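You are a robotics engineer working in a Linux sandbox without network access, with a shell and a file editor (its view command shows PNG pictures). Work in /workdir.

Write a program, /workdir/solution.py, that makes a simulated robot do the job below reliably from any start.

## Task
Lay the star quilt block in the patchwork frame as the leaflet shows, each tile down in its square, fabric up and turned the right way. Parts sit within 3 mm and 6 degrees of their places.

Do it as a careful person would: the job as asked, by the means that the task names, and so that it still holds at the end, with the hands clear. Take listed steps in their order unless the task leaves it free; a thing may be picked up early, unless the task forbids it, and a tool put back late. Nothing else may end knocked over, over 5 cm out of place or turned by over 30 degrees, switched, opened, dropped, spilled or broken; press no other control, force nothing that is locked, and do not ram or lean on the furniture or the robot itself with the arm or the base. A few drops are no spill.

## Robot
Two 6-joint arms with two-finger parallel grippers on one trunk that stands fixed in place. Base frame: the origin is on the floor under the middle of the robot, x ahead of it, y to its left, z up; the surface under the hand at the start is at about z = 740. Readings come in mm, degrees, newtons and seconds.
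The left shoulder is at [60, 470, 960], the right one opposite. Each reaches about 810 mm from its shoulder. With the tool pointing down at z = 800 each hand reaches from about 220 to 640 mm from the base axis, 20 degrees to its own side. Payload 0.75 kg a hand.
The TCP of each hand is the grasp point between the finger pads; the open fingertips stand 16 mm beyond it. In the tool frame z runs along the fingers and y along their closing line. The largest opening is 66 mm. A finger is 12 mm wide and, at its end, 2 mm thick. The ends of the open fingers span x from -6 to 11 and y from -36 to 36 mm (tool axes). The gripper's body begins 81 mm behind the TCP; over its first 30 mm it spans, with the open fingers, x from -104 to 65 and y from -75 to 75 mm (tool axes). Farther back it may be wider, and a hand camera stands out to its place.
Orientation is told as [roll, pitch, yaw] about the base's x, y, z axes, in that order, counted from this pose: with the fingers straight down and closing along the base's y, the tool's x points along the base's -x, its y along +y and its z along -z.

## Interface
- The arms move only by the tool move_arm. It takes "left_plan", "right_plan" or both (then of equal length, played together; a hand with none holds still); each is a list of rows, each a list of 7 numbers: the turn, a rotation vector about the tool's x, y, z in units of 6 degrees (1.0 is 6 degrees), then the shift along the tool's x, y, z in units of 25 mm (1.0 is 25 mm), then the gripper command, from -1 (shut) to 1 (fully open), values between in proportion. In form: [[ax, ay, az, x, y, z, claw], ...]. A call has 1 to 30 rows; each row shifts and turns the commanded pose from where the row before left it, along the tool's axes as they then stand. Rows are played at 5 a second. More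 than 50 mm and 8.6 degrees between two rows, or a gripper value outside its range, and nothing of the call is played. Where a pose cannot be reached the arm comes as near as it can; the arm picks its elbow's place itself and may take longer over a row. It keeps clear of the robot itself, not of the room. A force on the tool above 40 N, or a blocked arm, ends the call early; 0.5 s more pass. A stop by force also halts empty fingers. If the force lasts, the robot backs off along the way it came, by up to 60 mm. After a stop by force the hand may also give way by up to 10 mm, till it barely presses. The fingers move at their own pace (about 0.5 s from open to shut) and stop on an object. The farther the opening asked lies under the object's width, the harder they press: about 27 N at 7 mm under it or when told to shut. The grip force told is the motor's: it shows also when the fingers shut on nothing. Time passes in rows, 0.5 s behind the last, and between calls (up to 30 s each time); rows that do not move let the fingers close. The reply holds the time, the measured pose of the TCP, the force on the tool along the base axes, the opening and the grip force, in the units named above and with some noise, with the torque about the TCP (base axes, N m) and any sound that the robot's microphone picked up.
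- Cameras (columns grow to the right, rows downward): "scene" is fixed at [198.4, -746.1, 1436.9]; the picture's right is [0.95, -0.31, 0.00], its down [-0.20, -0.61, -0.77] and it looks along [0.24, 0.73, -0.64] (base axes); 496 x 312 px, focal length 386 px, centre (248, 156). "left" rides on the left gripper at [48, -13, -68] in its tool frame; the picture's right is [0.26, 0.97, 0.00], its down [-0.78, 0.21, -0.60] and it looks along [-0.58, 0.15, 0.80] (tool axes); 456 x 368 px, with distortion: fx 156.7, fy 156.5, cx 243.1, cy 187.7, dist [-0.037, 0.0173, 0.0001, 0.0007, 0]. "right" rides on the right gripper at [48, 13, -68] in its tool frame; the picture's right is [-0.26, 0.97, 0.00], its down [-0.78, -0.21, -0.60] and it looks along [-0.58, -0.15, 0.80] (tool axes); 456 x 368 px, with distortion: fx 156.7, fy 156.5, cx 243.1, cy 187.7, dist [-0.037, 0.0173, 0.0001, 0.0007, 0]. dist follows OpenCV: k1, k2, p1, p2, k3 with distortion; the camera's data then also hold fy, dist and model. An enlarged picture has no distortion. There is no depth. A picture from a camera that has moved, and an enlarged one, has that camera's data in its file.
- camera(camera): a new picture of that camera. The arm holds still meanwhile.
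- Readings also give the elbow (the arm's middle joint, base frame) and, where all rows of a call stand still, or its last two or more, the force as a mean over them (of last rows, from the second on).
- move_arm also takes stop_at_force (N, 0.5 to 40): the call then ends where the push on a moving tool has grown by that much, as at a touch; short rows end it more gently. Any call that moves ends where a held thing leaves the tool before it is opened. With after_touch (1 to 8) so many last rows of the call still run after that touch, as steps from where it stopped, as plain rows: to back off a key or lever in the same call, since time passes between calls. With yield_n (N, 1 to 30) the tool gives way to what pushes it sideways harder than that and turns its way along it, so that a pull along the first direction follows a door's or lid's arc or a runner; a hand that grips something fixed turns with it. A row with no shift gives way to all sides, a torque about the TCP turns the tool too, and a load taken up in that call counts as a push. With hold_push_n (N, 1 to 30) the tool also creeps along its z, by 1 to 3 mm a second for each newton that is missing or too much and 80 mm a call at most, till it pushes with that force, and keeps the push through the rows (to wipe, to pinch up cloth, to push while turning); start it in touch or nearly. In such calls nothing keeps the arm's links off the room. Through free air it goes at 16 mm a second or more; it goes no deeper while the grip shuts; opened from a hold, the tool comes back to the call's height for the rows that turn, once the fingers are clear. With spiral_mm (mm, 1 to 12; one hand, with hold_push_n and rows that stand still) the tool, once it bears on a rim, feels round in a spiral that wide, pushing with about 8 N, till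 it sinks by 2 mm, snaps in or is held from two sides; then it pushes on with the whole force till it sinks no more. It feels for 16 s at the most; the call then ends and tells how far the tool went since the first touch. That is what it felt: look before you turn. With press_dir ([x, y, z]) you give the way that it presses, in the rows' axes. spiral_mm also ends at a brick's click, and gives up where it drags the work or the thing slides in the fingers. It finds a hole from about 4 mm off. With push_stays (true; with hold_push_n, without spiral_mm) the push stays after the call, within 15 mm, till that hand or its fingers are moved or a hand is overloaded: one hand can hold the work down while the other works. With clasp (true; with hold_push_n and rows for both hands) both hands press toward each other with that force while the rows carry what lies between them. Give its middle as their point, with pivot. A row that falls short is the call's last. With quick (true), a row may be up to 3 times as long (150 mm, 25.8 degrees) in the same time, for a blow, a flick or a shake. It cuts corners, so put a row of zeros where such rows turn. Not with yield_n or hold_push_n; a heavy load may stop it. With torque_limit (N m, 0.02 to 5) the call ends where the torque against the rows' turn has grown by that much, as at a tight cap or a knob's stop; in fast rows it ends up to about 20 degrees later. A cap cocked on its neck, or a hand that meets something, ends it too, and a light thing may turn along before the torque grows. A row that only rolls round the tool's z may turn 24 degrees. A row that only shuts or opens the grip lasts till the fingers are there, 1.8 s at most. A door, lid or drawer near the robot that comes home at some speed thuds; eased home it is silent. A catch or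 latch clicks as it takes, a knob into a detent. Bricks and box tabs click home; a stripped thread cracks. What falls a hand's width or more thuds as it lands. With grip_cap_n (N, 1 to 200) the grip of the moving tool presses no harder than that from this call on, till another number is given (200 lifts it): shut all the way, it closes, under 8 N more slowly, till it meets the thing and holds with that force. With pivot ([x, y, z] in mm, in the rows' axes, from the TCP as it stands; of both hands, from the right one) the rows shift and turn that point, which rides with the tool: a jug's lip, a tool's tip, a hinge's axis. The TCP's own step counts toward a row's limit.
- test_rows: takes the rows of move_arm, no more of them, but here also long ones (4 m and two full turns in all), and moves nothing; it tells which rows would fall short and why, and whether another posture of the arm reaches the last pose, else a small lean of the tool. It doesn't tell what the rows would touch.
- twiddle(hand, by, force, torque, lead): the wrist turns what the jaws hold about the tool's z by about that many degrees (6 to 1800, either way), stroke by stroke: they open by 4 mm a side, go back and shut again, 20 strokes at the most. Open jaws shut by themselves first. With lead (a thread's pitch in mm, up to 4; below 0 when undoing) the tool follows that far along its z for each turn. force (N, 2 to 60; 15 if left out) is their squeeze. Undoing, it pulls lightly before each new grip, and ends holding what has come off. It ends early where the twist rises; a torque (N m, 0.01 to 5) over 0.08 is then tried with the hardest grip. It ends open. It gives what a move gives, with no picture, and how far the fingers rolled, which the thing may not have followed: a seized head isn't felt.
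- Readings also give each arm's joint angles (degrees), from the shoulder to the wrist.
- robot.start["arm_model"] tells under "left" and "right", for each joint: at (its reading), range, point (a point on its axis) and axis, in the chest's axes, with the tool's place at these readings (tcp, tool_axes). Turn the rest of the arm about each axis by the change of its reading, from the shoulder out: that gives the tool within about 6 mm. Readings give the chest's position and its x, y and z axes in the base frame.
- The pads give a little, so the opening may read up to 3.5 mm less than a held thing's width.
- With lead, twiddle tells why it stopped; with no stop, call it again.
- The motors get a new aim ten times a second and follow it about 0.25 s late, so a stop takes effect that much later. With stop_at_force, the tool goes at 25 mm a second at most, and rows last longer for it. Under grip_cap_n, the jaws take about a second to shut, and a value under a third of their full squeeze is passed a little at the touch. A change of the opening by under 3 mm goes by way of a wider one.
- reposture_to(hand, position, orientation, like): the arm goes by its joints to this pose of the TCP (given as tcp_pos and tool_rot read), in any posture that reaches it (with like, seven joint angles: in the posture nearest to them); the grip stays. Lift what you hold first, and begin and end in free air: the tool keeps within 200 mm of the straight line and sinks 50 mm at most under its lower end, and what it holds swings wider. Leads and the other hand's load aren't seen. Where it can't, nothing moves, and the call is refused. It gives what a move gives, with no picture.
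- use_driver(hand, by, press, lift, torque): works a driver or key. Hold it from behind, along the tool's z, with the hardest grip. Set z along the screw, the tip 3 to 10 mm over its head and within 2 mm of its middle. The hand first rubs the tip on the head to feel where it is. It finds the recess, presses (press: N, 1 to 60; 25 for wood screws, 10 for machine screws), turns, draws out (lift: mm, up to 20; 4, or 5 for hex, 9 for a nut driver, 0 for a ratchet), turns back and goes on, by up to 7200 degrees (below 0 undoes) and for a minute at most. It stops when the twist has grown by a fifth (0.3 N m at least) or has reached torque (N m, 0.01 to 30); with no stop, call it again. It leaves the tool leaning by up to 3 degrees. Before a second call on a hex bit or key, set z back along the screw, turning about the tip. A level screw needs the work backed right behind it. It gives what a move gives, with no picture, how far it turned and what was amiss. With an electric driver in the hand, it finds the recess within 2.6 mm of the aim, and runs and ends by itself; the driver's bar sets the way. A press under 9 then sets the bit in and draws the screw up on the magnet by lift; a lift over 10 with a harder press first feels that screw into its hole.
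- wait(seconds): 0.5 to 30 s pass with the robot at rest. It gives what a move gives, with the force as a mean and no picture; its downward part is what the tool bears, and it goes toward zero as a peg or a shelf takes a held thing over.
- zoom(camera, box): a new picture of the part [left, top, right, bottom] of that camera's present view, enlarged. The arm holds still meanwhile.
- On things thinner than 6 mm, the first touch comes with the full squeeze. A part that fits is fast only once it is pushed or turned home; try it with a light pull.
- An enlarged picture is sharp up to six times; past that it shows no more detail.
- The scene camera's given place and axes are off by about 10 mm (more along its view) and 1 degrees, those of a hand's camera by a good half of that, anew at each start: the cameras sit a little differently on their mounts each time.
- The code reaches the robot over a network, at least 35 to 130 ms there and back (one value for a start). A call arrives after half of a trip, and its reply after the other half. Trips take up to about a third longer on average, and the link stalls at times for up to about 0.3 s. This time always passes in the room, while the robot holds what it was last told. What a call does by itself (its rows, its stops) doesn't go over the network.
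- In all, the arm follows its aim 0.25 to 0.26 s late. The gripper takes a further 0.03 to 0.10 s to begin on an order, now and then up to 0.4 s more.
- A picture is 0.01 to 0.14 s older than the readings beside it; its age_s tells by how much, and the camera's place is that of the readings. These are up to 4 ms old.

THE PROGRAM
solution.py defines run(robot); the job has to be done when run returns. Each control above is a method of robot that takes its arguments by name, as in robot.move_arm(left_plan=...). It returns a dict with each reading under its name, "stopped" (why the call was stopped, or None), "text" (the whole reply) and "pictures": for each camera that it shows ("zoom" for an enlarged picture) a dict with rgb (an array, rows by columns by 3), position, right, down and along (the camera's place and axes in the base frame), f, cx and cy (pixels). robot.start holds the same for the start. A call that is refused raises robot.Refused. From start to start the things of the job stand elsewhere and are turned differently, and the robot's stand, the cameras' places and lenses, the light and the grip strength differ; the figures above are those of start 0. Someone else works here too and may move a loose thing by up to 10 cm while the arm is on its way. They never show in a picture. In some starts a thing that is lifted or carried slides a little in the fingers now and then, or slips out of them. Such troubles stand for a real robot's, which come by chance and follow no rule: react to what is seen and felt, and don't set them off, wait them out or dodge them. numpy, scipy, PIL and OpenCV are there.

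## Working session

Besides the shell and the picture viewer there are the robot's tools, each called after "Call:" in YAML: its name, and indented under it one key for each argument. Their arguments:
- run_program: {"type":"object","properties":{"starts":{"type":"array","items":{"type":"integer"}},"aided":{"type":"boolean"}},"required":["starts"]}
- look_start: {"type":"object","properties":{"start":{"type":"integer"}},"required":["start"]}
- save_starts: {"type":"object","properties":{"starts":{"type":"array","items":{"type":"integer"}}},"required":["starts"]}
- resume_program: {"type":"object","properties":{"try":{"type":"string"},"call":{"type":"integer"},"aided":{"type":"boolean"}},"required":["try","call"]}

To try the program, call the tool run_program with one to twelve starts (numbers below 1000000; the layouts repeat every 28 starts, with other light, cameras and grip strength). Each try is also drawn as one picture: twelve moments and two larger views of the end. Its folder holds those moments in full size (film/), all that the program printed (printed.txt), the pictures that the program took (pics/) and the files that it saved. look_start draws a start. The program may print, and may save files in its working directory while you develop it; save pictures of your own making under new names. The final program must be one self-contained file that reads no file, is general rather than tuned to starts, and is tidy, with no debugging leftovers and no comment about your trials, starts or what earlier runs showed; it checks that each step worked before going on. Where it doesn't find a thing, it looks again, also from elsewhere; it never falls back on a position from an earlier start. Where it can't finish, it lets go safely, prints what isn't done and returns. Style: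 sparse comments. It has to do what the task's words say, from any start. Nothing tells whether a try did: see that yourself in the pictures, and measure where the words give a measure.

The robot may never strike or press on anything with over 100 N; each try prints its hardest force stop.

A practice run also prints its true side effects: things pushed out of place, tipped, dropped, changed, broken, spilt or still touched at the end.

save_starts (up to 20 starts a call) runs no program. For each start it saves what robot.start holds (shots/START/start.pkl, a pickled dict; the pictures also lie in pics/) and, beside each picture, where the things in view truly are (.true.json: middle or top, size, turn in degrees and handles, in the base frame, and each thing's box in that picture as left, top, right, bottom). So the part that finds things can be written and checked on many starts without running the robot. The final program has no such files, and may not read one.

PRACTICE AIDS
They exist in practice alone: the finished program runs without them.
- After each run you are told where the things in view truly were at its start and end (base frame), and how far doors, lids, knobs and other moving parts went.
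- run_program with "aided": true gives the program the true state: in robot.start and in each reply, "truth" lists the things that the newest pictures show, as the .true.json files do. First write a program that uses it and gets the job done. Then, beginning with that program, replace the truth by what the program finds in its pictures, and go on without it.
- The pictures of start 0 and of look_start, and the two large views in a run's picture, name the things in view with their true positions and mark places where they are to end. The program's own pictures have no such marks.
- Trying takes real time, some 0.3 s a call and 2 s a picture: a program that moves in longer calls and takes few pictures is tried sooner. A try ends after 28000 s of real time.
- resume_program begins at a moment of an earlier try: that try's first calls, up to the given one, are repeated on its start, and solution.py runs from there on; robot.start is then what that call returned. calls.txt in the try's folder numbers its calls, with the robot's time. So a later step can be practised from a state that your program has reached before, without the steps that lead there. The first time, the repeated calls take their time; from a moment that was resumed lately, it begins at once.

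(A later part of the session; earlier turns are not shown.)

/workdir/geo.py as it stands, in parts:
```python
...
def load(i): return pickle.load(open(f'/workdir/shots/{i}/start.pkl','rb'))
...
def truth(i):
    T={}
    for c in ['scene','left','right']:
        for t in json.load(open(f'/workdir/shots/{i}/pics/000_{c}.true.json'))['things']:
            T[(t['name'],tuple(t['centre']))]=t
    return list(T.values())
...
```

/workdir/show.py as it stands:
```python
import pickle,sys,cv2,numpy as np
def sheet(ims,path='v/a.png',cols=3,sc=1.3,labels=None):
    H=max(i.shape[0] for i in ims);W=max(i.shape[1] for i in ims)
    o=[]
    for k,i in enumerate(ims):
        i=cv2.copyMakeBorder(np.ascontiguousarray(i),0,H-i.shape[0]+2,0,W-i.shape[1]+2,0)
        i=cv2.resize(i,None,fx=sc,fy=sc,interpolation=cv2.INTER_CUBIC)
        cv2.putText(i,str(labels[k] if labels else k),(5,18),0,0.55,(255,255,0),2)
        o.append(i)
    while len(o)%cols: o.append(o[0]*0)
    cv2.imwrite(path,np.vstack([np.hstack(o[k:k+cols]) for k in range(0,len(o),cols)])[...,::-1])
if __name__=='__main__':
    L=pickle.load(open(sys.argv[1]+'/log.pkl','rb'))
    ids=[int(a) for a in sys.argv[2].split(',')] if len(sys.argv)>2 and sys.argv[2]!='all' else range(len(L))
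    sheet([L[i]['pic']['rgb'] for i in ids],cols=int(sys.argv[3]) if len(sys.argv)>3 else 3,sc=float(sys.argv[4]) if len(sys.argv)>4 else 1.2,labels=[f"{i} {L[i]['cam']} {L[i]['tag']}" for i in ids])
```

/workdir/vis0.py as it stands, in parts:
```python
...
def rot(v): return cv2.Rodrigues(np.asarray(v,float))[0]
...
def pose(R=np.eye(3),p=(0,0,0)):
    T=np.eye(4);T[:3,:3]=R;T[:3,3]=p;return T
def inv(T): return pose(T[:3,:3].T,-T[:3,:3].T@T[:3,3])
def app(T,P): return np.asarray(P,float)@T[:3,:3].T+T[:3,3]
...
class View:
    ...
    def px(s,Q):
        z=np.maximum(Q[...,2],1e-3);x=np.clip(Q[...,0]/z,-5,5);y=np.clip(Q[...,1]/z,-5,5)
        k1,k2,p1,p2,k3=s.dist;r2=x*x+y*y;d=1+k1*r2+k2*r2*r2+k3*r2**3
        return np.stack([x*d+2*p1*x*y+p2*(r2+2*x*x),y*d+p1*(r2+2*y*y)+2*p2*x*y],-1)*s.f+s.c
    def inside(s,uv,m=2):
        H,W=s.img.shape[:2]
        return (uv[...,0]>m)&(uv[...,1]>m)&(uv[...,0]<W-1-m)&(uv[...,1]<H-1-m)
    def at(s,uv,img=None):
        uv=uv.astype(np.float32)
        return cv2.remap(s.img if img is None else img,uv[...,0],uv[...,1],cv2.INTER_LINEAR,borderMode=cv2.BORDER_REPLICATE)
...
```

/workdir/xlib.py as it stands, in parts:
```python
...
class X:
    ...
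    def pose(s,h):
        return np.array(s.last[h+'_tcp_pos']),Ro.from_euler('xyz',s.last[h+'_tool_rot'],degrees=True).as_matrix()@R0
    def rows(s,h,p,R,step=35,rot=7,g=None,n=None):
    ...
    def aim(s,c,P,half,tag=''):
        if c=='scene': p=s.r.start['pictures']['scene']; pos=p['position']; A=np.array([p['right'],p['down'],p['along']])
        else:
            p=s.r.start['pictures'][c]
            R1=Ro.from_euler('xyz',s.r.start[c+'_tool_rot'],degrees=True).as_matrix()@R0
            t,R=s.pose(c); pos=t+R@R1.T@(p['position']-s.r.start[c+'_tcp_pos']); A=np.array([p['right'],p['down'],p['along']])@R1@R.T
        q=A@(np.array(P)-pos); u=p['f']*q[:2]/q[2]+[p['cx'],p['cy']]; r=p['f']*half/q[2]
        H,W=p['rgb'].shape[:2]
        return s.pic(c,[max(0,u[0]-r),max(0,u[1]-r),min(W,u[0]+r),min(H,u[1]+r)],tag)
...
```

View /workdir/v/a.png

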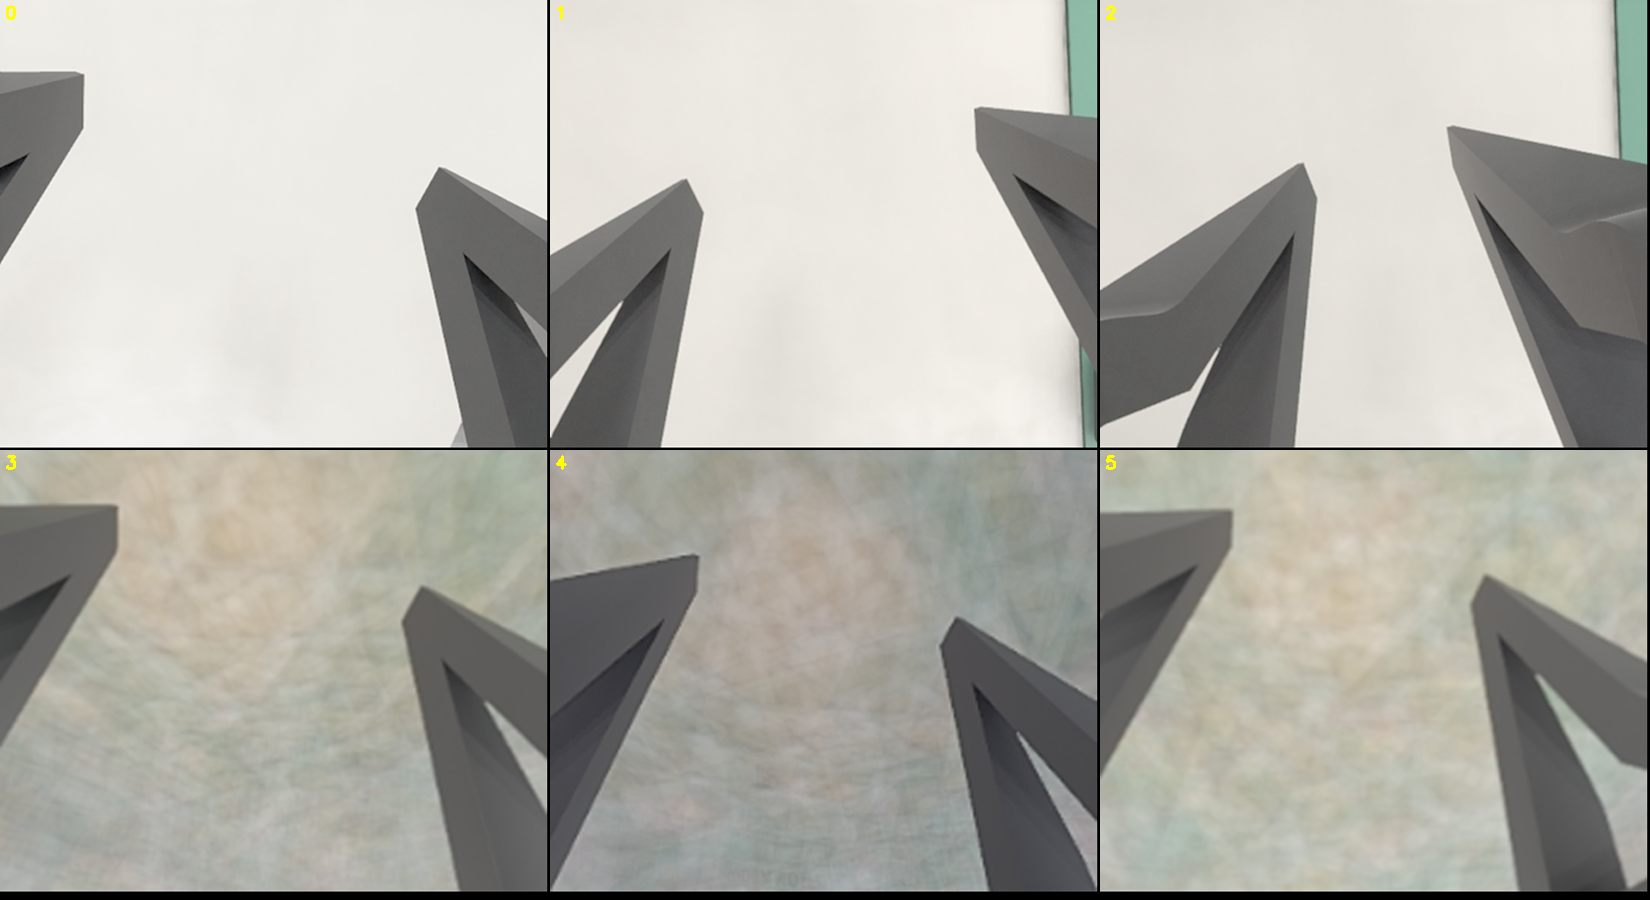

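```bash
cd /workdir; cat > b1.py <<'E'
from vis0 import *
import pickle,geo
from show import sheet
D=pickle.load(open('cal2.pkl','rb'))
ims=[];lab=[]
for st in D:
    L=pickle.load(open(f'runs/007_start{st}/log.pkl','rb'))
    c=[]
    for cam,s,read,true,ni,cmd in D[st]:
        e=[e for e in L if e['state']['time_s']==s['time_s']][0];v=View(e['pic'])
        for t in geo.truth(st):
            if t['tilt']: continue
            T=pose(rot([0,0,np.radians(t['yaw'])]),[*t['centre'][:2],758]);Q=app(inv(true),T[:3,3]);uv=v.px(Q)
            if v.inside(uv,40) and Q[2]>20 and (uv[1]<130): c.append((np.linalg.norm(Q),t['name'][:3],v,inv(true)@T))
    c.sort(key=lambda a:a[0])
    for k in ('yel','red','gre'):
        for d,n,v,T in [a for a in c if a[1]==k][:3]:
            g=np.arange(-40,40,.45);X,Y=np.meshgrid(g,-g)
            ims.append(v.at(v.px(app(T,np.stack([X,Y,0*X],-1)))).astype(np.uint8));lab.append(f'{st} {d:.0f}')
sheet(ims,cols=9,sc=1,labels=lab)
E
python3 b1.py
```

```text
(no output)
```

View /workdir/v/a.png

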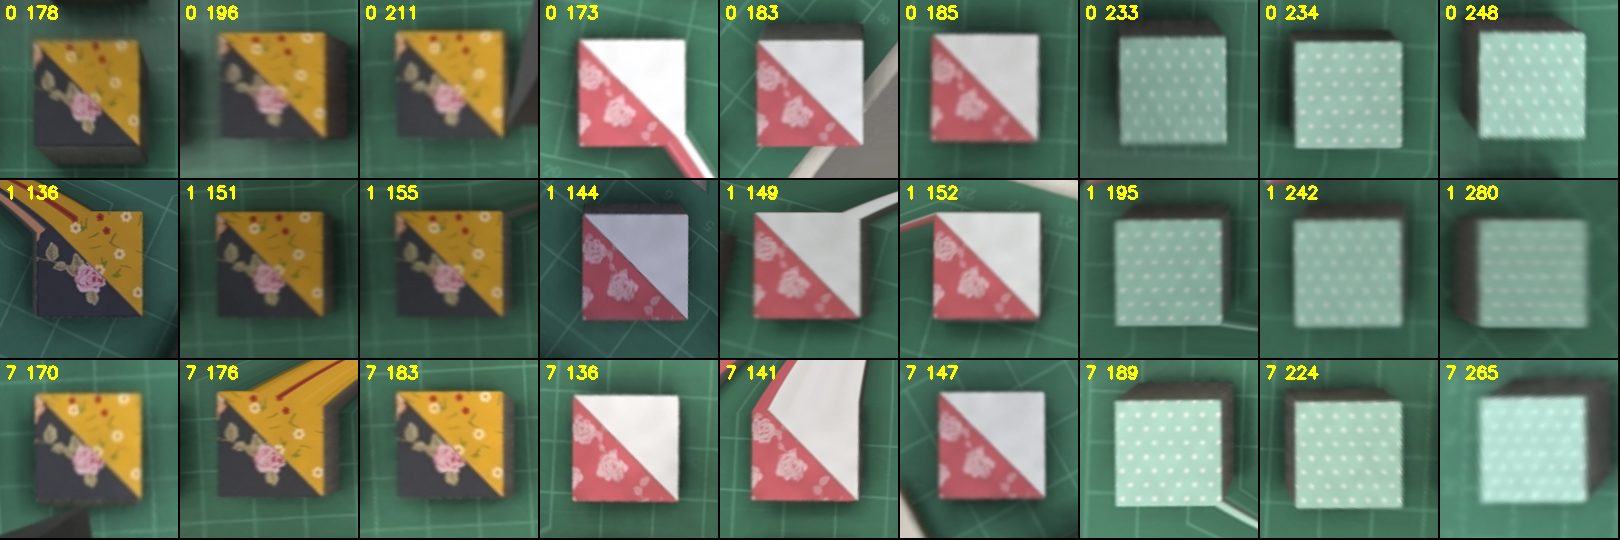

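```bash
cd /workdir
cat > s1_arm.py <<'E'
"""Lays the star quilt block in the patchwork frame. Lengths are in mm, angles in degrees."""
import itertools

import cv2
import numpy as np
from scipy.optimize import linear_sum_assignment
from scipy.spatial.transform import Rotation

X, Y, Z = np.eye(3)


def pose(turn=(0, 0, 0), at=(0, 0, 0)):
    T = np.eye(4)
    T[:3, :3] = Rotation.from_rotvec(turn, degrees=True).as_matrix()
    T[:3, 3] = at
    return T


def about(axis, angle):
    a = np.radians(angle)
    i, j = (axis + 1) % 3, (axis + 2) % 3
    T = np.tile(np.eye(4), np.shape(a) + (1, 1))
    T[..., i, i] = T[..., j, j] = np.cos(a)
    T[..., j, i], T[..., i, j] = np.sin(a), -np.sin(a)
    return T


def shift(x=0, y=0, z=0):
    at = np.stack(np.broadcast_arrays(x, y, z), -1)
    T = np.tile(np.eye(4), at.shape[:-1] + (1, 1))
    T[..., :3, 3] = at
    return T


def inv(T):
    out = T.copy()
    out[..., :3, :3] = np.swapaxes(T[..., :3, :3], -1, -2)
    out[..., :3, 3:] = -out[..., :3, :3] @ T[..., :3, 3:]
    return out


def apply(T, points):
    return np.asarray(points, float) @ np.swapaxes(T[..., :3, :3], -1, -2) + T[..., None, :3, 3]


def gap(A, B):
    """Turn and shift that lead from pose A to pose B, in A's axes."""
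    D = inv(A) @ B
    return np.concatenate([Rotation.from_matrix(D[..., :3, :3]).as_rotvec(degrees=True), D[..., :3, 3]], -1)


def heading(T):
    return np.degrees(np.arctan2(T[..., 1, 0] - T[..., 0, 1], T[..., 0, 0] + T[..., 1, 1]))


def slope(T):
    return np.degrees(np.arccos(np.clip(T[..., 2, 2], -1, 1)))


def level(T, z):
    return pose(Z * heading(T), (T[0, 3], T[1, 3], z))


def wrap(angle, period=360):
    return (angle + period / 2) % period - period / 2


def grid(*axes):
    return np.array(list(itertools.product(*axes)), float)


# ---------------------------------------------------------------- arms

UPPER, FORE, WRIST, TIP = 305.9, 300.0, 199.7, 16.0
UPRIGHT, STRAIGHT = 78.78, 11.2
DOWN = about(1, 180.0)
LOWEST = np.array([-170, -100, STRAIGHT + 14, -120, 14, -172])
HIGHEST = np.array([170, 69.3, 165, 120, 122, 172])
# Spread of the faults: joint zeros, sag, links, shoulder tilt and place, camera turn and place.
SPREAD = np.array([3] * 6 + [1.5] * 4 + [3] * 6 + [1] * 2 + [8] * 3 + [1] * 3 + [8] * 3, float)


class Arm:
    """One arm's kinematics: as its motors read it, and as it truly stands."""

    def __init__(self, name, start):
        self.name = name
        self.side = 1 if name == "left" else -1
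        self.shoulder = np.array(start["arm_model"][name]["point"][1]) + start["chest position"]
        self.mount = inv(self.reading(start)) @ camera_pose(start["pictures"][name])
        self.faults = np.zeros(len(SPREAD))
        self.lens = shift(z=-TIP) @ self.mount
        self.command = self.reading(start)
        self.opening = 66.0

    def reading(self, reply):
        turn = Rotation.from_euler("xyz", reply[self.name + "_tool_rot"], degrees=True)
        return pose(turn.as_rotvec(degrees=True), reply[self.name + "_tcp_pos"]) @ DOWN

    def chain(self, q, e=np.zeros(len(SPREAD))):
        q = np.moveaxis(q + e[:6], -1, 0)
        links = [pose((*e[16:18], 0), self.shoulder + e[18:21]) @ about(2, q[0]),
                 shift(e[10], e[11]) @ about(1, q[1] - UPRIGHT),
                 shift(UPPER + e[12]) @ about(1, q[2] - STRAIGHT),
                 shift(FORE + e[13], 0, e[14]) @ about(0, q[3]),
                 about(1, q[4]),
                 shift(0, e[15]) @ about(0, q[5]),
                 shift(WRIST) @ about(1, 90.0)]
        return list(itertools.accumulate(links, np.matmul))

    def tool(self, q):
        return self.chain(q)[-1]

    def joints(self, T):
        w = T[..., :3, 3] - WRIST * T[..., :3, 2] - self.shoulder
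        out, far = np.hypot(w[..., 0], w[..., 1]), np.linalg.norm(w, axis=-1)
        upper = np.arctan2(w[..., 2], out) + np.arccos(
            np.clip((UPPER ** 2 + far ** 2 - FORE ** 2) / (2 * UPPER * far), -1, 1))
        fore = np.arctan2(w[..., 2] - UPPER * np.sin(upper), out - UPPER * np.cos(upper))
        swing, upper, fore = np.degrees([np.arctan2(w[..., 1], w[..., 0]), upper, fore])
        M = about(1, fore) @ about(2, -swing) @ T @ about(1, -90.0)
        wrist = np.degrees([np.arctan2(M[..., 1, 0], -M[..., 2, 0]), np.arccos(np.clip(M[..., 0, 0], -1, 1)),
                            np.arctan2(M[..., 0, 1], M[..., 0, 2])])
        return np.stack([swing, UPRIGHT - upper, STRAIGHT + upper - fore, *wrist], -1)

    def camera(self, q, faults=None):
        e = self.faults if faults is None else faults
        links = self.chain(q)
        at = [T[..., :3, 3] for T in links]
        masses = [(0.8, (at[1] + at[2]) / 2), (0.7, (at[2] + at[3]) / 2), (0.9, 0.6 * at[3] + 0.4 * at[6])]
        sag = np.zeros(np.shape(q))
        for j, axis, first in ((1, 1, 0), (2, 1, 1), (3, 0, 2), (4, 1, 2)):
            moment = np.cross(Z, sum(m * (p - at[j]) for m, p in masses[first:]))
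            sag[..., j] = e[5 + j] * (moment * links[j][..., :3, axis]).sum(-1) / 300
        return self.chain(q + sag, e)[-1] @ self.mount @ pose(e[21:24], e[24:27])

    def tips(self, q):
        """True pose of the point between the fingertips."""
        return self.camera(q) @ inv(self.lens)

    def solve(self, T, rounds=6):
        """Joint readings at which the fingertips truly stand at T."""
        q = self.joints(T @ shift(z=-TIP))
        for _ in range(rounds):
            q = self.joints(T @ inv(self.tips(q)) @ self.tool(q) if False else self.tool(q) @ shift(z=TIP) @ inv(self.tips(q)) @ T @ shift(z=-TIP))
        return q


def leeway(q):
    return np.minimum(q - LOWEST, HIGHEST - q).min(-1)


def camera_pose(picture):
    U, _, V = np.linalg.svd(np.array([picture["right"], picture["down"], picture["along"]]).T)
    T = shift(*picture["position"])
    T[:3, :3] = U @ V
    return T


E
sed -i 's/self.joints(T @ inv(self.tips(q)) @ self.tool(q) if False else self.tool(q) @ shift(z=TIP) @ inv(self.tips(q)) @ T @ shift(z=-TIP))/self.joints(T @ inv(self.tips(q)) @ self.tool(q))/' s1_arm.py
cat > s2_see.py <<'E'
# ---------------------------------------------------------------- pictures

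class View:
    """A hand camera's picture and the pose it was taken from."""

    def __init__(self, picture, T):
        self.rgb = cv2.GaussianBlur(np.float32(picture["rgb"]), (0, 0), 0.6)
        self.focal = np.array([picture["f"], picture.get("fy", picture["f"])])
        self.centre = np.array([picture["cx"], picture["cy"]]) - 0.5
        self.dist = picture.get("dist", np.zeros(5))
        self.T = T
        self.free = np.zeros(self.rgb.shape[:2], np.uint8)
        self.free[2:-2, 2:-2] = 1

    def project(self, T, points):
        Q = apply(inv(self.T) @ T, points)
        xy = Q[..., :2] / np.maximum(Q[..., 2:], np.linalg.norm(Q[..., :2], axis=-1, keepdims=True) / 4 + 1e-6)
        x, y = xy[..., 0], xy[..., 1]
        k1, k2, p1, p2, k3 = self.dist
        r = x * x + y * y
        bend = 1 + r * (k1 + r * (k2 + r * k3))
        return np.stack([x * bend + 2 * p1 * x * y + p2 * (r + 2 * x * x),
                         y * bend + p1 * (r + 2 * y * y) + 2 * p2 * x * y], -1) * self.focal + self.centre

    def without(self, solids):
        """The mask of free pixels, less what these convex solids (pose, corners) hide."""
        free = self.free.copy()
        for T, corners in solids:
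            if apply(inv(self.T) @ T, corners)[:, 2].max() > 0:
                hull = cv2.convexHull(np.int32(np.round(self.project(T, corners))))
                cv2.fillConvexPoly(free, hull, 0)
                cv2.polylines(free, [hull], True, 0, 3)
        return free


def sample(image, uv):
    uv = np.float32(uv)
    flat = uv.reshape(-1, uv.shape[-2], 2)
    return cv2.remap(image, flat[..., 0], flat[..., 1], cv2.INTER_LINEAR).reshape(uv.shape[:-1] + image.shape[2:])


def trace(view, T, edges, reach, shade, free):
    """Seeks each model edge point across its edge, where the shade falls most steeply."""
    points, along, outward = edges
    uv = view.project(T, points)
    tangent = view.project(T, points + along / 2) - uv
    normal = tangent[:, ::-1] * (1, -1) / (np.linalg.norm(tangent, axis=1, keepdims=True) + 1e-9)
    scale = 2 * (normal * (view.project(T, points + outward / 2) - uv)).sum(1)
    normal *= np.sign(scale)[:, None]
    span = np.clip(reach * abs(scale), 2.0, 40)
    k = np.linspace(-1, 1, 31)
    line = uv[:, None] + (span[:, None] * k)[..., None] * normal[:, None]
    half = np.maximum(span / 15, 0.7)[:, None, None] * normal[:, None]
    fall = shade(sample(view.rgb, line - half)) - shade(sample(view.rgb, line + half))
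    fall *= (sample(free, line - 3 * half) > 0) & (sample(free, line + 3 * half) > 0)
    i, j = np.arange(len(points)), 1 + np.argmax((fall * (1 - 0.3 * k * k))[:, 1:-1], 1)
    before, peak, after = fall[i, j - 1], fall[i, j], fall[i, j + 1]
    off = (k[j] + np.clip((before - after) / (2 * (before - 2 * peak + after) - 1e-6), -1, 1) / 15) * span
    seen = (sample(free, uv) > 0) & (abs(scale) > 0.15)
    good = seen & (peak > 8) & (np.minimum(before, after) > 0) & (peak >= np.maximum(before, after))
    return (points[good], (uv + off[:, None] * normal)[good], normal[good], span[good]), seen.sum()


class Fit:
    """Moves a model from its guessed pose till its edges lie on those in the pictures."""

    def __init__(self, views, guess, spread, find, reaches):
        self.T = guess
        prior = np.diag(1 / np.square(spread, dtype=float))
        nudges = np.array([np.eye(4)] + [pose(d[:3], d[3:]) for d in np.eye(6) / 100])
        for reach in reaches:
            found, seen = zip(*(find(view, self.T, reach) for view in views))
            span = np.concatenate([f[3] for f in found])
            for _ in range(3):
                miss = np.hstack([((view.project(self.T @ nudges, points) - uv) * normal).sum(-1)
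                                  for view, (points, uv, normal, _) in zip(views, found)])
                J, miss = (miss[1:] - miss[0]).T * 100, miss[0]
                weight = (10 / span ** 2) / (1 + (miss / (0.3 * span)) ** 2) ** 2
                self.information = J.T @ (J * weight[:, None])
                d = np.linalg.solve(self.information + prior, prior @ gap(self.T, guess) - J.T @ (weight * miss))
                self.T = self.T @ pose(d[:3], d[3:])
        self.count = int((abs(miss) < 0.7).sum())
        self.share = self.count / max(sum(seen), 1)
        self.doubt = np.sqrt(np.diag(np.linalg.inv(self.information + prior)))


E
cat > b2.py <<'E'
exec(open('s1_arm.py').read()+open('s2_see.py').read())
import pickle,geo
from scipy.optimize import least_squares
np.set_printoptions(precision=2,suppress=True,linewidth=200)
def fedges(g,w):
    a,s1,t,sx,sy,a2=g;P=[];D=[];N=[]
    for s in(1,-1):
        for b in np.linspace(3,30,14):
            P+=[(-a-s1*b,s*w/2,-b)];D+=[(-s1,0,-1)];N+=[(-1,0,0)]
        for b in np.linspace(3,24,14):
            P+=[(a2+sx*b,s*(w/2+t+sy*b),-b)];D+=[(sx,s*sy,-1)];N+=[(1,0,.5)]
        for x in np.linspace(-2.5,2.5,5): P+=[(x,s*w/2,0)];D+=[(1,0,0)];N+=[(0,-s,1)]
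    return [np.array(v,float) for v in(P,D,N)]
g0=np.array([5.5,.38,1.5,.16,.3,5.5])
obs=[]
for st in (0,1,7):
    L=pickle.load(open(f'runs/007_start{st}/log.pkl','rb'))
    for h in('left','right'):
        E=[e for e in L if e['cam']==h];p=dict(E[0]['pic'],rgb=np.mean([e['pic']['rgb'] for e in E],0))
        obs.append(((st,h),View(p,np.eye(4)),np.mean([e['state'][h+'_grip_width'] for e in E])))
L=pickle.load(open('runs/008_start0/log.pkl','rb'))
for k in (5,6,7,10,11,12):
    e=L[k];h=e['cam'];v=View(e['pic'],np.eye(4));w=L[9 if h=='left' else 14]['pic']
    # zoom camera relative to wide one
    a=Arm(h,geo.load(0));v.T=inv(a.reading(e['state'])@a.mount)@camera_pose(e['pic']);v.T[:3,3]=0
    print(gap(np.eye(4),v.T),v.focal,v.centre,e['state'][h+'_grip_width']);v.T=np.eye(4)
    obs.append(((0,h),v,e['state'][h+'_grip_width']))
nom={h:np.mean([Arm(h,geo.load(i)).lens for i in range(0,28,3)],0) for h in('left','right')}
for h in nom: U,_,V=np.linalg.svd(nom[h][:3,:3]);nom[h][:3,:3]=U@V
shade=lambda S:-S.mean(-1)
T={}
for key,v,w in obs[:6]:
    P,D,N=fedges(g0,w);c=shift(*grid(np.arange(-12,13,1.5),np.arange(-12,13,1.5),np.arange(-24,25,3)).T)@inv(nom[key[1]])
    gray=v.rgb.mean(2);sc=(sample(gray,v.project(c,P+1.5*N))-sample(gray,v.project(c,P-1.5*N))).mean(1)
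    T[key]=c[sc.argmax()]
g=g0;keys=list(T)
for reach in(4,3,2,1.5,1.5):
    M=[]
    for key,v,w in obs:
        E=fedges(g,w);(P,uv,n,sp),_=trace(v,T[key],E,reach,shade,v.free)
        M.append(([int(np.argmin(((E[0]-p)**2).sum(1))) for p in P],uv,n))
    def res(x):
        r=[(x[:6]-g0)/[3,.3,2,.3,.3,3],[(x[0]-x[5])/.05]]
        TT={k:pose(x[6+6*i:9+6*i],x[9+6*i:12+6*i])@inv(nom[k[1]]) for i,k in enumerate(keys)}
        for (key,v,w),(idx,uv,n) in zip(obs,M): r.append(((v.project(TT[key],fedges(x[:6],w)[0][idx])-uv)*n).sum(1)/.3)
        r.append((x[6:].reshape(-1,6)/[.6,.6,.6,5,5,10]).ravel());res.T=TT
        return np.concatenate(r)
    x=np.concatenate([g]+[gap(np.eye(4),T[k]@nom[k[1]]) for k in keys])
    o=least_squares(res,x,loss='soft_l1');res(o.x);T=res.T;g=o.x[:6];print(g,np.median(abs(o.fun))*.3,[len(m[0]) for m in M])
print(np.sqrt(np.diag(np.linalg.inv(o.jac.T@o.jac)))[:12])
for k in keys: print(k,gap(np.eye(4),T[k]@nom[k[1]]),inv(T[k])[:3,3])
pickle.dump(T,open('fing.pkl','wb'))
E
python3 b2.py
```

```text
[ 0.03  0.07 -0.03  0.    0.    0.  ] [369.9 369.9] [223.1 192.3] 65.8
[0.05 0.02 0.01 0.   0.   0.  ] [369.9 369.9] [223.1 192.3] 50.0
[0.03 0.01 0.01 0.   0.   0.  ] [369.9 369.9] [223.1 192.3] 33.0
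[-0.    0.08 -0.    0.    0.    0.  ] [369.9 369.9] [223.1 192.3] 65.9
[0.06 0.03 0.04 0.   0.   0.  ] [369.9 369.9] [223.1 192.3] 50.1
[0.07 0.04 0.03 0.   0.   0.  ] [369.9 369.9] [223.1 192.3] 33.1
[4.88 0.17 1.11 0.21 0.39 4.88] 0.11196472051955325 [55, 44, 54, 48, 52, 50, 51, 57, 52, 50, 45, 46]
[4.97 0.17 1.48 0.22 0.36 4.97] 0.12184907141250227 [65, 57, 63, 57, 60, 62, 56, 65, 55, 62, 59, 52]
[4.97 0.17 1.55 0.23 0.36 4.97] 0.12066526343120011 [61, 53, 63, 63, 62, 66, 56, 62, 53, 62, 58, 48]
[4.97 0.17 1.59 0.23 0.36 4.97] 0.12088476224908198 [61, 57, 62, 63, 65, 63, 53, 58, 51, 56, 54, 43]
[4.98 0.17 1.57 0.23 0.37 4.98] 0.1252603893558553 [64, 51, 61, 64, 63, 63, 53, 56, 52, 59, 53, 42]
[0.05 0.01 0.2  0.01 0.01 0.05 0.3  0.1  0.05 0.17 0.51 0.08]
(0, 'left') [  0.4    0.42   0.71  -1.38  -4.19 -14.02] [ 36.52  -8.24 -75.41]
(0, 'right') [-0.48 -0.34 -0.06  3.   -5.47  5.12] [ 46.95   9.31 -91.23]
(1, 'left') [-0.97  2.05  0.06 -2.93 -0.2   0.49] [ 48.38  -9.71 -84.52]
(1, 'right') [-0.11 -1.66 -0.33 -0.53 -9.75  4.54] [ 42.48  11.62 -93.35]
(7, 'left') [ 0.34  1.09  0.35 -5.89 -9.4   2.83] [ 43.45  -5.25 -91.9 ]
(7, 'right') [ 0.08 -1.77 -0.23  3.64 -2.08 -6.05] [ 43.25   7.88 -80.18]
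```

```bash
cd /workdir
cat > s3_things.py <<'E'
# ---------------------------------------------------------------- fingers

def finger_points(width, depths):
    """Corners of one finger (+y) at these distances behind its tip, between-the-tips axes."""
    b = np.asarray(depths, float)
    inner, outer = width / 2 + 0 * b, width / 2 + 1.8 + 0.37 * b
    return np.concatenate([np.stack(p, -1) for p in (
        (-5 - 0.17 * b, inner, -b), (5 + 0.38 * b, inner, -b), (5 + 0.23 * b, outer, -b), (-5 - 0.17 * b, outer, -b))])


def finger_solids(width):
    outline = np.vstack([finger_points(width, (0, 45)), grid((-18, 23), (width / 2, width / 2 + 27), (-52, -62))])
    return [outline, outline * (1, -1, 1)]


def finger_edges(width):
    rows = []
    for s in (1, -1):
        rows += [((-5 - 0.17 * b, s * width / 2, -b), (0.17, 0, 1), -X) for b in np.linspace(3, 30, 14)]
        rows += [((5 + 0.23 * b, s * (width / 2 + 1.6 + 0.37 * b), -b), (0.23, 0.37 * s, -1), X + Z / 2)
                 for b in np.linspace(3, 24, 14)]
        rows += [((x, s * width / 2, 0), X, Z - s * Y) for x in np.linspace(-2.5, 2.5, 7)]
    return np.array(rows, float).transpose(1, 0, 2)


def fit_fingers(pictures, width, lens):
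    """Finds the camera's pose relative to the fingertips: they alone stay sharp in the mean picture."""
    view = View(dict(pictures[0], rgb=np.mean([p["rgb"] for p in pictures], 0)), lens)
    points, _, outward = edges = finger_edges(width)
    tries = shift(*grid(np.arange(-15, 16, 1.5), np.arange(-15, 16, 1.5), np.arange(-30, 31, 3)).T)
    tries[:, :3, 3] = tries[:, :3, 3] @ lens[:3, :3].T
    grey = np.log(view.rgb.mean(2) + 20)
    outer, inner = (sample(grey, view.project(tries, points + d * outward)) for d in (1.5, -1.5))
    fit = Fit([view], tries[np.clip(outer - inner, -0.3, 0.3).mean(1).argmax()], (0.7, 0.7, 0.7, 9, 9, 9),
              lambda v, T, reach: trace(v, T, edges, reach, lambda rgb: -rgb.mean(-1), v.free), (4, 3, 2, 1.5))
    return inv(fit.T) @ lens if fit.share > 0.7 else None


# ---------------------------------------------------------------- frame

PITCH, POCKET, CHAMFER, DEPTH, OUTER = 61.6, 24.8, 1.5, 4.5, 129.2
FRAME_TOP, MAT_TOP = 755.0, 743.0
MIDDLES = (np.arange(4) - 1.5) * PITCH


def frame_edges():
    walls = [(m + s * POCKET, -s) for m in MIDDLES for s in (1, -1)] + [(OUTER, 1), (-OUTER, -1)]
    places = (MIDDLES[:, None] + np.linspace(-19, 19, 5)).ravel()
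    return np.array([(across * at + along * t, along, across * s) for across, along in ((X, Y), (Y, X))
                     for at, s in walls for t in places]).transpose(1, 0, 2)


FRAME_EDGES = frame_edges()


def fit_frame(view, guess, spread, reaches, solids=()):
    free = view.without(solids)

    def find(view, T, reach):
        points, along, outward = FRAME_EDGES
        facing = (((inv(T) @ view.T)[:3, 3] - points) * (outward + Z)).sum(1) > 0
        points = points - CHAMFER * np.where(facing[:, None], Z, outward)
        return trace(view, T, (points, along, outward), reach, lambda rgb: rgb[..., 2], free)

    return Fit([view], guess, spread, find, reaches)


def search_frame(view, guess, solids=(), within=150, turn=6):
    """Finds the frame from a rough guess."""
    step = 3.0
    t = np.arange(-141, 142, step)
    rail, inside = abs(wrap(t, PITCH)) < 6, abs(t) < OUTER
    lattice = np.float32(np.outer(rail & inside, inside) | np.outer(inside, rail & inside))
    lattice = cv2.GaussianBlur(lattice, (0, 0), 1.5)
    g = np.arange(-141 - within, 142 + within, step)
    plane = grid(g, g, [0]).reshape(len(g), len(g), 3)
    best = (-1, guess)
    for yaw, size in grid(np.arange(-turn, turn + 1, 6), (0.9, 1, 1.1)):
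        T = guess @ about(2, yaw)
        T[:3, 3] += (size - 1) * (T[:3, 3] - view.T[:3, 3])
        uv = view.project(T, plane)
        flat = sample(view.rgb[..., 2], uv)
        free = sample(view.free, uv) > 0
        flat[~free] = flat[free].mean() if free.any() else 0
        _, score, _, (j, i) = cv2.minMaxLoc(cv2.matchTemplate(flat, lattice, cv2.TM_CCOEFF_NORMED))
        if score > best[0]:
            best = (score, T @ shift(g[i] + 141, g[j] + 141))
    loose = (8, 8, 8, 40, 40, 40)
    fit = fit_frame(view, best[1], loose, (14, 14, 9, 6, 4, 2, 2), solids)
    for _ in range(2):
        beside = [fit_frame(view, fit.T @ shift(*d), loose, (3, 2), solids)
                  for d in grid((-PITCH, 0, PITCH), (-PITCH, 0, PITCH))]
        fit = max(beside, key=lambda f: f.count * (1 + f.share))
    return fit


def calibrate(arms, sightings, frame):
    """Fits both arms' faults and the frame's place to sightings (arm, joints, frame in camera, information)."""
    n = len(SPREAD)
    x = np.concatenate([arm.faults for arm in arms] + [[frame[0, 3], frame[1, 3], heading(frame)]])
    prior = np.concatenate([1 / SPREAD ** 2] * len(arms) + [[0, 0, 0]])
    slack = np.diag([0.05 ** 2] * 3 + [0.3 ** 2] * 3)
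    for loose in (100, 30, 10, 10):
        H, b, misses = np.diag(prior + 1e-6), -prior * x, []
        for k, arm in enumerate(arms):
            own = [s for s in sightings if s[0] is arm]
            if not own:
                continue
            q, seen, information = (np.array([s[i] for s in own]) for i in (1, 2, 3))
            W = np.linalg.cholesky(np.linalg.inv(4 * np.linalg.inv(information) + slack)).transpose(0, 2, 1)
            used = np.r_[k * n:(k + 1) * n, -3:0]

            def miss(p):
                return (W @ gap(arm.camera(q, p[:n]) @ seen, pose(Z * p[-1], (p[-3], p[-2], FRAME_TOP)))[..., None])[..., 0]

            r = miss(x[used])
            J = np.stack([miss(x[used] + d) - r for d in np.eye(n + 3) / 100], -1) * 100
            size = np.linalg.norm(r, axis=1)
            weight = 1 / (1 + (size / loose) ** 2)
            H[np.ix_(used, used)] += np.einsum("s,sia,sib->ab", weight, J, J)
            b[used] -= np.einsum("s,sia,si->a", weight, J, r)
            misses += list(size)
        x = x + np.linalg.solve(H, b)
    for k, arm in enumerate(arms):
        arm.faults = x[k * n:(k + 1) * n]
    return pose(Z * x[-1], (x[-3], x[-2], FRAME_TOP)), np.array(misses)


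E
cat > b3.py <<'E'
exec(open('s1_arm.py').read()+open('s2_see.py').read()+open('s3_things.py').read())
import pickle,geo,time
from show import sheet
np.set_printoptions(precision=2,suppress=True,linewidth=200)
out={};ims=[]
for st in (0,1,7):
    L=pickle.load(open(f'runs/007_start{st}/log.pkl','rb'));s0=geo.load(st)
    arms=[Arm(h,s0) for h in('left','right')];S=[];F=shift(480,30,755);t0=time.time();V=[]
    for a in arms[::-1]:
        E=[e for e in L if e['cam']==a.name]
        a.mount=inv(a.reading(E[0]['state']))@camera_pose(E[0]['pic']);a.lens=shift(z=-TIP)@a.mount
        a.lens=fit_fingers([e['pic'] for e in E[:12]],65.9,a.lens)
        info=[]
        for e in E:
            q=a.joints(a.reading(e['state']));v=View(e['pic'],a.camera(q))
            v.free=v.without([(v.T@inv(a.lens),c) for c in finger_solids(66)])
            f=search_frame(v,F);info.append((f.count,round(f.share,2)))
            if f.count>100 and f.share>.5:
                S.append((a,q,inv(v.T)@f.T,f.information));V.append((a,q,v,f,inv(v.T)@f.T))
                if len(info)<12: F,m=calibrate(arms,S,F)
        print(info)
        im=(255*(v.rgb/255)**.6);im[v.free==0,0]+=50;ims.append(im.clip(0,255).astype(np.uint8))
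    F,m=calibrate(arms,S,F);print(st,F[:3,3],heading(F),m.round(1),time.time()-t0)
    for a in arms:
        print(a.faults);print('  tip in flange',gap(shift(z=16),a.mount@pose(a.faults[21:24],a.faults[24:27])@inv(a.lens)))
        r=np.array([gap(a.camera(q)@seen,F) for b,q,seen,_ in S if b is a]);print('  sd',r.std(0))
    for a,q,v,f,seen in V: v.T=F@inv(seen)
    out[st]=(F,[(a.name,v.rgb,v.focal,v.centre,v.dist,v.T,v.free) for a,q,v,f,seen in V],[(a.faults,a.lens,a.mount) for a in arms])
pickle.dump(out,open('cal3.pkl','wb'));sheet(ims,cols=3,sc=.9)
E
python3 b3.py
```

```text
[(201, np.float64(0.72)), (261, np.float64(0.79)), (226, np.float64(0.79)), (225, np.float64(0.83)), (248, np.float64(0.77)), (245, np.float64(0.75)), (228, np.float64(0.78)), (181, np.float64(0.79)), (195, np.float64(0.77)), (235, np.float64(0.78)), (173, np.float64(0.85)), (248, np.float64(0.86)), (261, np.float64(0.9)), (233, np.float64(0.73)), (173, np.float64(0.85)), (215, np.float64(0.75)), (221, np.float64(0.85)), (169, np.float64(0.6)), (137, np.float64(0.8)), (257, np.float64(0.76)), (262, np.float64(0.86)), (268, np.float64(0.82))]
[(244, np.float64(0.87)), (239, np.float64(0.81)), (182, np.float64(0.79)), (168, np.float64(0.84)), (211, np.float64(0.83)), (176, np.float64(0.68)), (206, np.float64(0.74)), (145, np.float64(0.8)), (212, np.float64(0.75)), (179, np.float64(0.8)), (160, np.float64(0.74)), (273, np.float64(0.86)), (270, np.float64(0.83)), (155, np.float64(0.79)), (141, np.float64(0.67)), (222, np.float64(0.81)), (269, np.float64(0.77)), (174, np.float64(0.83)), (271, np.float64(0.84)), (276, np.float64(0.86)), (248, np.float64(0.77)), (222, np.float64(0.78))]
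0 [493.27 -29.67 755.  ] -0.1265014111344206 [  0.9   1.1   1.5   1.3   1.1   1.3   1.6   1.1   1.3   0.8   1.3   1.6   1.3   1.7 181.2   0.9   1.1   1.2   0.9   1.1   1.4   0.7   0.9   0.7   1.    1.1   0.9   1.4   1.1   0.8   0.4   0.9   1.1
   1.1   1.2   1.5   0.7   0.6   1.    1.8   0.2   1.3   1.    0.8] 11.89188265800476
[-0.8  -0.29  0.09  1.92 -3.14 -0.09  0.01 -0.44  0.28  0.68  0.01  1.35  0.74 -0.1   0.93 -0.65  0.28  0.46 -0.51  0.85 -0.52 -0.34  0.09  0.04  0.54  1.61 12.84]
  tip in flange [-0.93  0.3   0.17  3.46 -0.49  0.69]
  sd [ 0.07  0.09  0.09 12.84  0.2   0.22]
[-0.38  0.68 -0.71  0.32 -1.5  -2.62 -0.13  0.11  0.62  0.42 -0.07 -0.26  1.74  0.64  0.02  0.36  0.12  0.09  0.51 -0.85  0.52  0.35 -0.08 -0.37 -3.12  2.01 -6.66]
  tip in flange [ 0.54  0.37 -0.02  3.82  0.37  0.19]
  sd [0.08 0.08 0.05 0.18 0.19 0.2 ]
[(224, np.float64(0.76)), (238, np.float64(0.77)), (284, np.float64(0.88)), (155, np.float64(0.61)), (206, np.float64(0.75)), (178, np.float64(0.58)), (238, np.float64(0.87)), (240, np.float64(0.77)), (249, np.float64(0.82)), (259, np.float64(0.82)), (189, np.float64(0.83)), (189, np.float64(0.89)), (139, np.float64(0.78)), (213, np.float64(0.8)), (245, np.float64(0.84)), (138, np.float64(0.88)), (140, np.float64(0.79)), (129, np.float64(0.63)), (90, np.float64(0.83)), (184, np.float64(0.76)), (228, np.float64(0.84)), (245, np.float64(0.85))]
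[(188, np.float64(0.75)), (249, np.float64(0.8)), (192, np.float64(0.76)), (151, np.float64(0.74)), (266, np.float64(0.82)), (256, np.float64(0.81)), (209, np.float64(0.74)), (146, np.float64(0.66)), (220, np.float64(0.73)), (215, np.float64(0.86)), (245, np.float64(0.85)), (226, np.float64(0.8)), (227, np.float64(0.77)), (237, np.float64(0.89)), (212, np.float64(0.75)), (246, np.float64(0.83)), (184, np.float64(0.81)), (261, np.float64(0.86)), (239, np.float64(0.8)), (138, np.float64(0.75)), (202, np.float64(0.79)), (195, np.float64(0.75))]
1 [533.42  20.28 755.  ] 0.17832364749468824 [  0.6   0.5   0.7   1.1   0.8   0.8   0.9 177.3   0.8   0.9   0.8   0.5   0.8   0.8   0.8   1.1   1.5   1.    1.3   0.8   0.9   0.6   1.    1.4   0.6 160.3   1.1 173.    0.7   1.1   1.    0.8   1.1
   0.8   0.8   0.6   0.6   0.7   0.7   0.9   1.3   1.8   0.8] 13.738734483718872
[-0.05 -0.21  0.49  0.51  0.34  0.25  0.   -0.02  0.41  0.03  1.1   0.14  0.93  0.97  0.09 -0.06  0.16 -0.08  0.81  0.76  1.35  0.14  0.39  0.35 -1.64 -3.75 -1.57]
  tip in flange [-1.04  0.26 -0.27  3.59 -0.59  1.25]
  sd [ 0.06  0.09  0.05 12.87  0.14  0.15]
[ 1.91 -0.01 -0.59 -5.82 -0.26  1.61 -0.06  0.35  0.4  -0.13  0.9   1.06  1.65  1.13  0.04  0.31 -0.19  0.33 -0.81 -0.76 -0.24  0.09 -0.6  -0.3   4.64  7.04 -6.32]
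  tip in flange [1.2  0.43 0.41 3.58 0.58 0.29]
  sd [ 0.11  0.12  0.08 13.12 13.12  0.21]
[(133, np.float64(0.75)), (307, np.float64(0.89)), (246, np.float64(0.84)), (292, np.float64(0.87)), (276, np.float64(0.84)), (264, np.float64(0.85)), (219, np.float64(0.79)), (205, np.float64(0.86)), (251, np.float64(0.78)), (224, np.float64(0.79)), (154, np.float64(0.85)), (212, np.float64(0.85)), (140, np.float64(0.79)), (265, np.float64(0.8)), (171, np.float64(0.83)), (295, np.float64(0.9)), (216, np.float64(0.83)), (262, np.float64(0.85)), (280, np.float64(0.89)), (253, np.float64(0.87)), (230, np.float64(0.85)), (116, np.float64(0.89))]
[(116, np.float64(0.85)), (266, np.float64(0.86)), (165, np.float64(0.81)), (155, np.float64(0.84)), (210, np.float64(0.81)), (259, np.float64(0.83)), (178, np.float64(0.6)), (207, np.float64(0.78)), (185, np.float64(0.76)), (184, np.float64(0.81)), (260, np.float64(0.74)), (138, np.float64(0.66)), (209, np.float64(0.76)), (259, np.float64(0.81)), (185, np.float64(0.83)), (174, np.float64(0.82)), (190, np.float64(0.79)), (193, np.float64(0.9)), (151, np.float64(0.67)), (260, np.float64(0.86)), (180, np.float64(0.7)), (187, np.float64(0.66))]
7 [429.66 116.74 755.  ] -0.21409935766620605 [  1.1   1.2   0.9   0.8   1.    0.8   1.2   1.    1.5   0.8   1.3 178.    1.    0.7   0.8   1.1   0.7   0.5 179.1   1.1   1.2   1.1   1.4   2.2   2.1   1.4   1.7   1.3   1.3   1.   12.6   1.5   1.5
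   1.9   2.2   2.7   0.9   1.8   1.4   1.4   1.3   2.5   1.7   2. ] 12.466991662979126
[ 0.77 -0.06  0.13 -3.17  0.87 -3.34  0.07 -0.08  0.36  0.93  1.39 -0.36  0.68  1.35 -0.02 -0.08 -0.12 -0.12  0.27  2.86  1.48 -0.29  0.16 -0.4   3.77  6.66 -3.83]
  tip in flange [-0.39 -0.08 -0.62  3.57 -0.44  0.74]
  sd [ 0.09  0.1   0.05 17.62  0.19  0.19]
[-0.14 -0.22  0.54 -0.63  2.22 -0.95 -0.12 -0.57 -0.69  2.01  2.18 -0.7   2.35 -3.39  4.43  0.25 -0.86  0.46 -0.27 -2.86 -4.46 -0.2   0.11 -0.02 -1.97 -1.25  5.24]
  tip in flange [0.99 0.04 0.43 3.58 0.45 0.54]
  sd [0.13 0.13 0.05 0.44 0.5  0.89]
```

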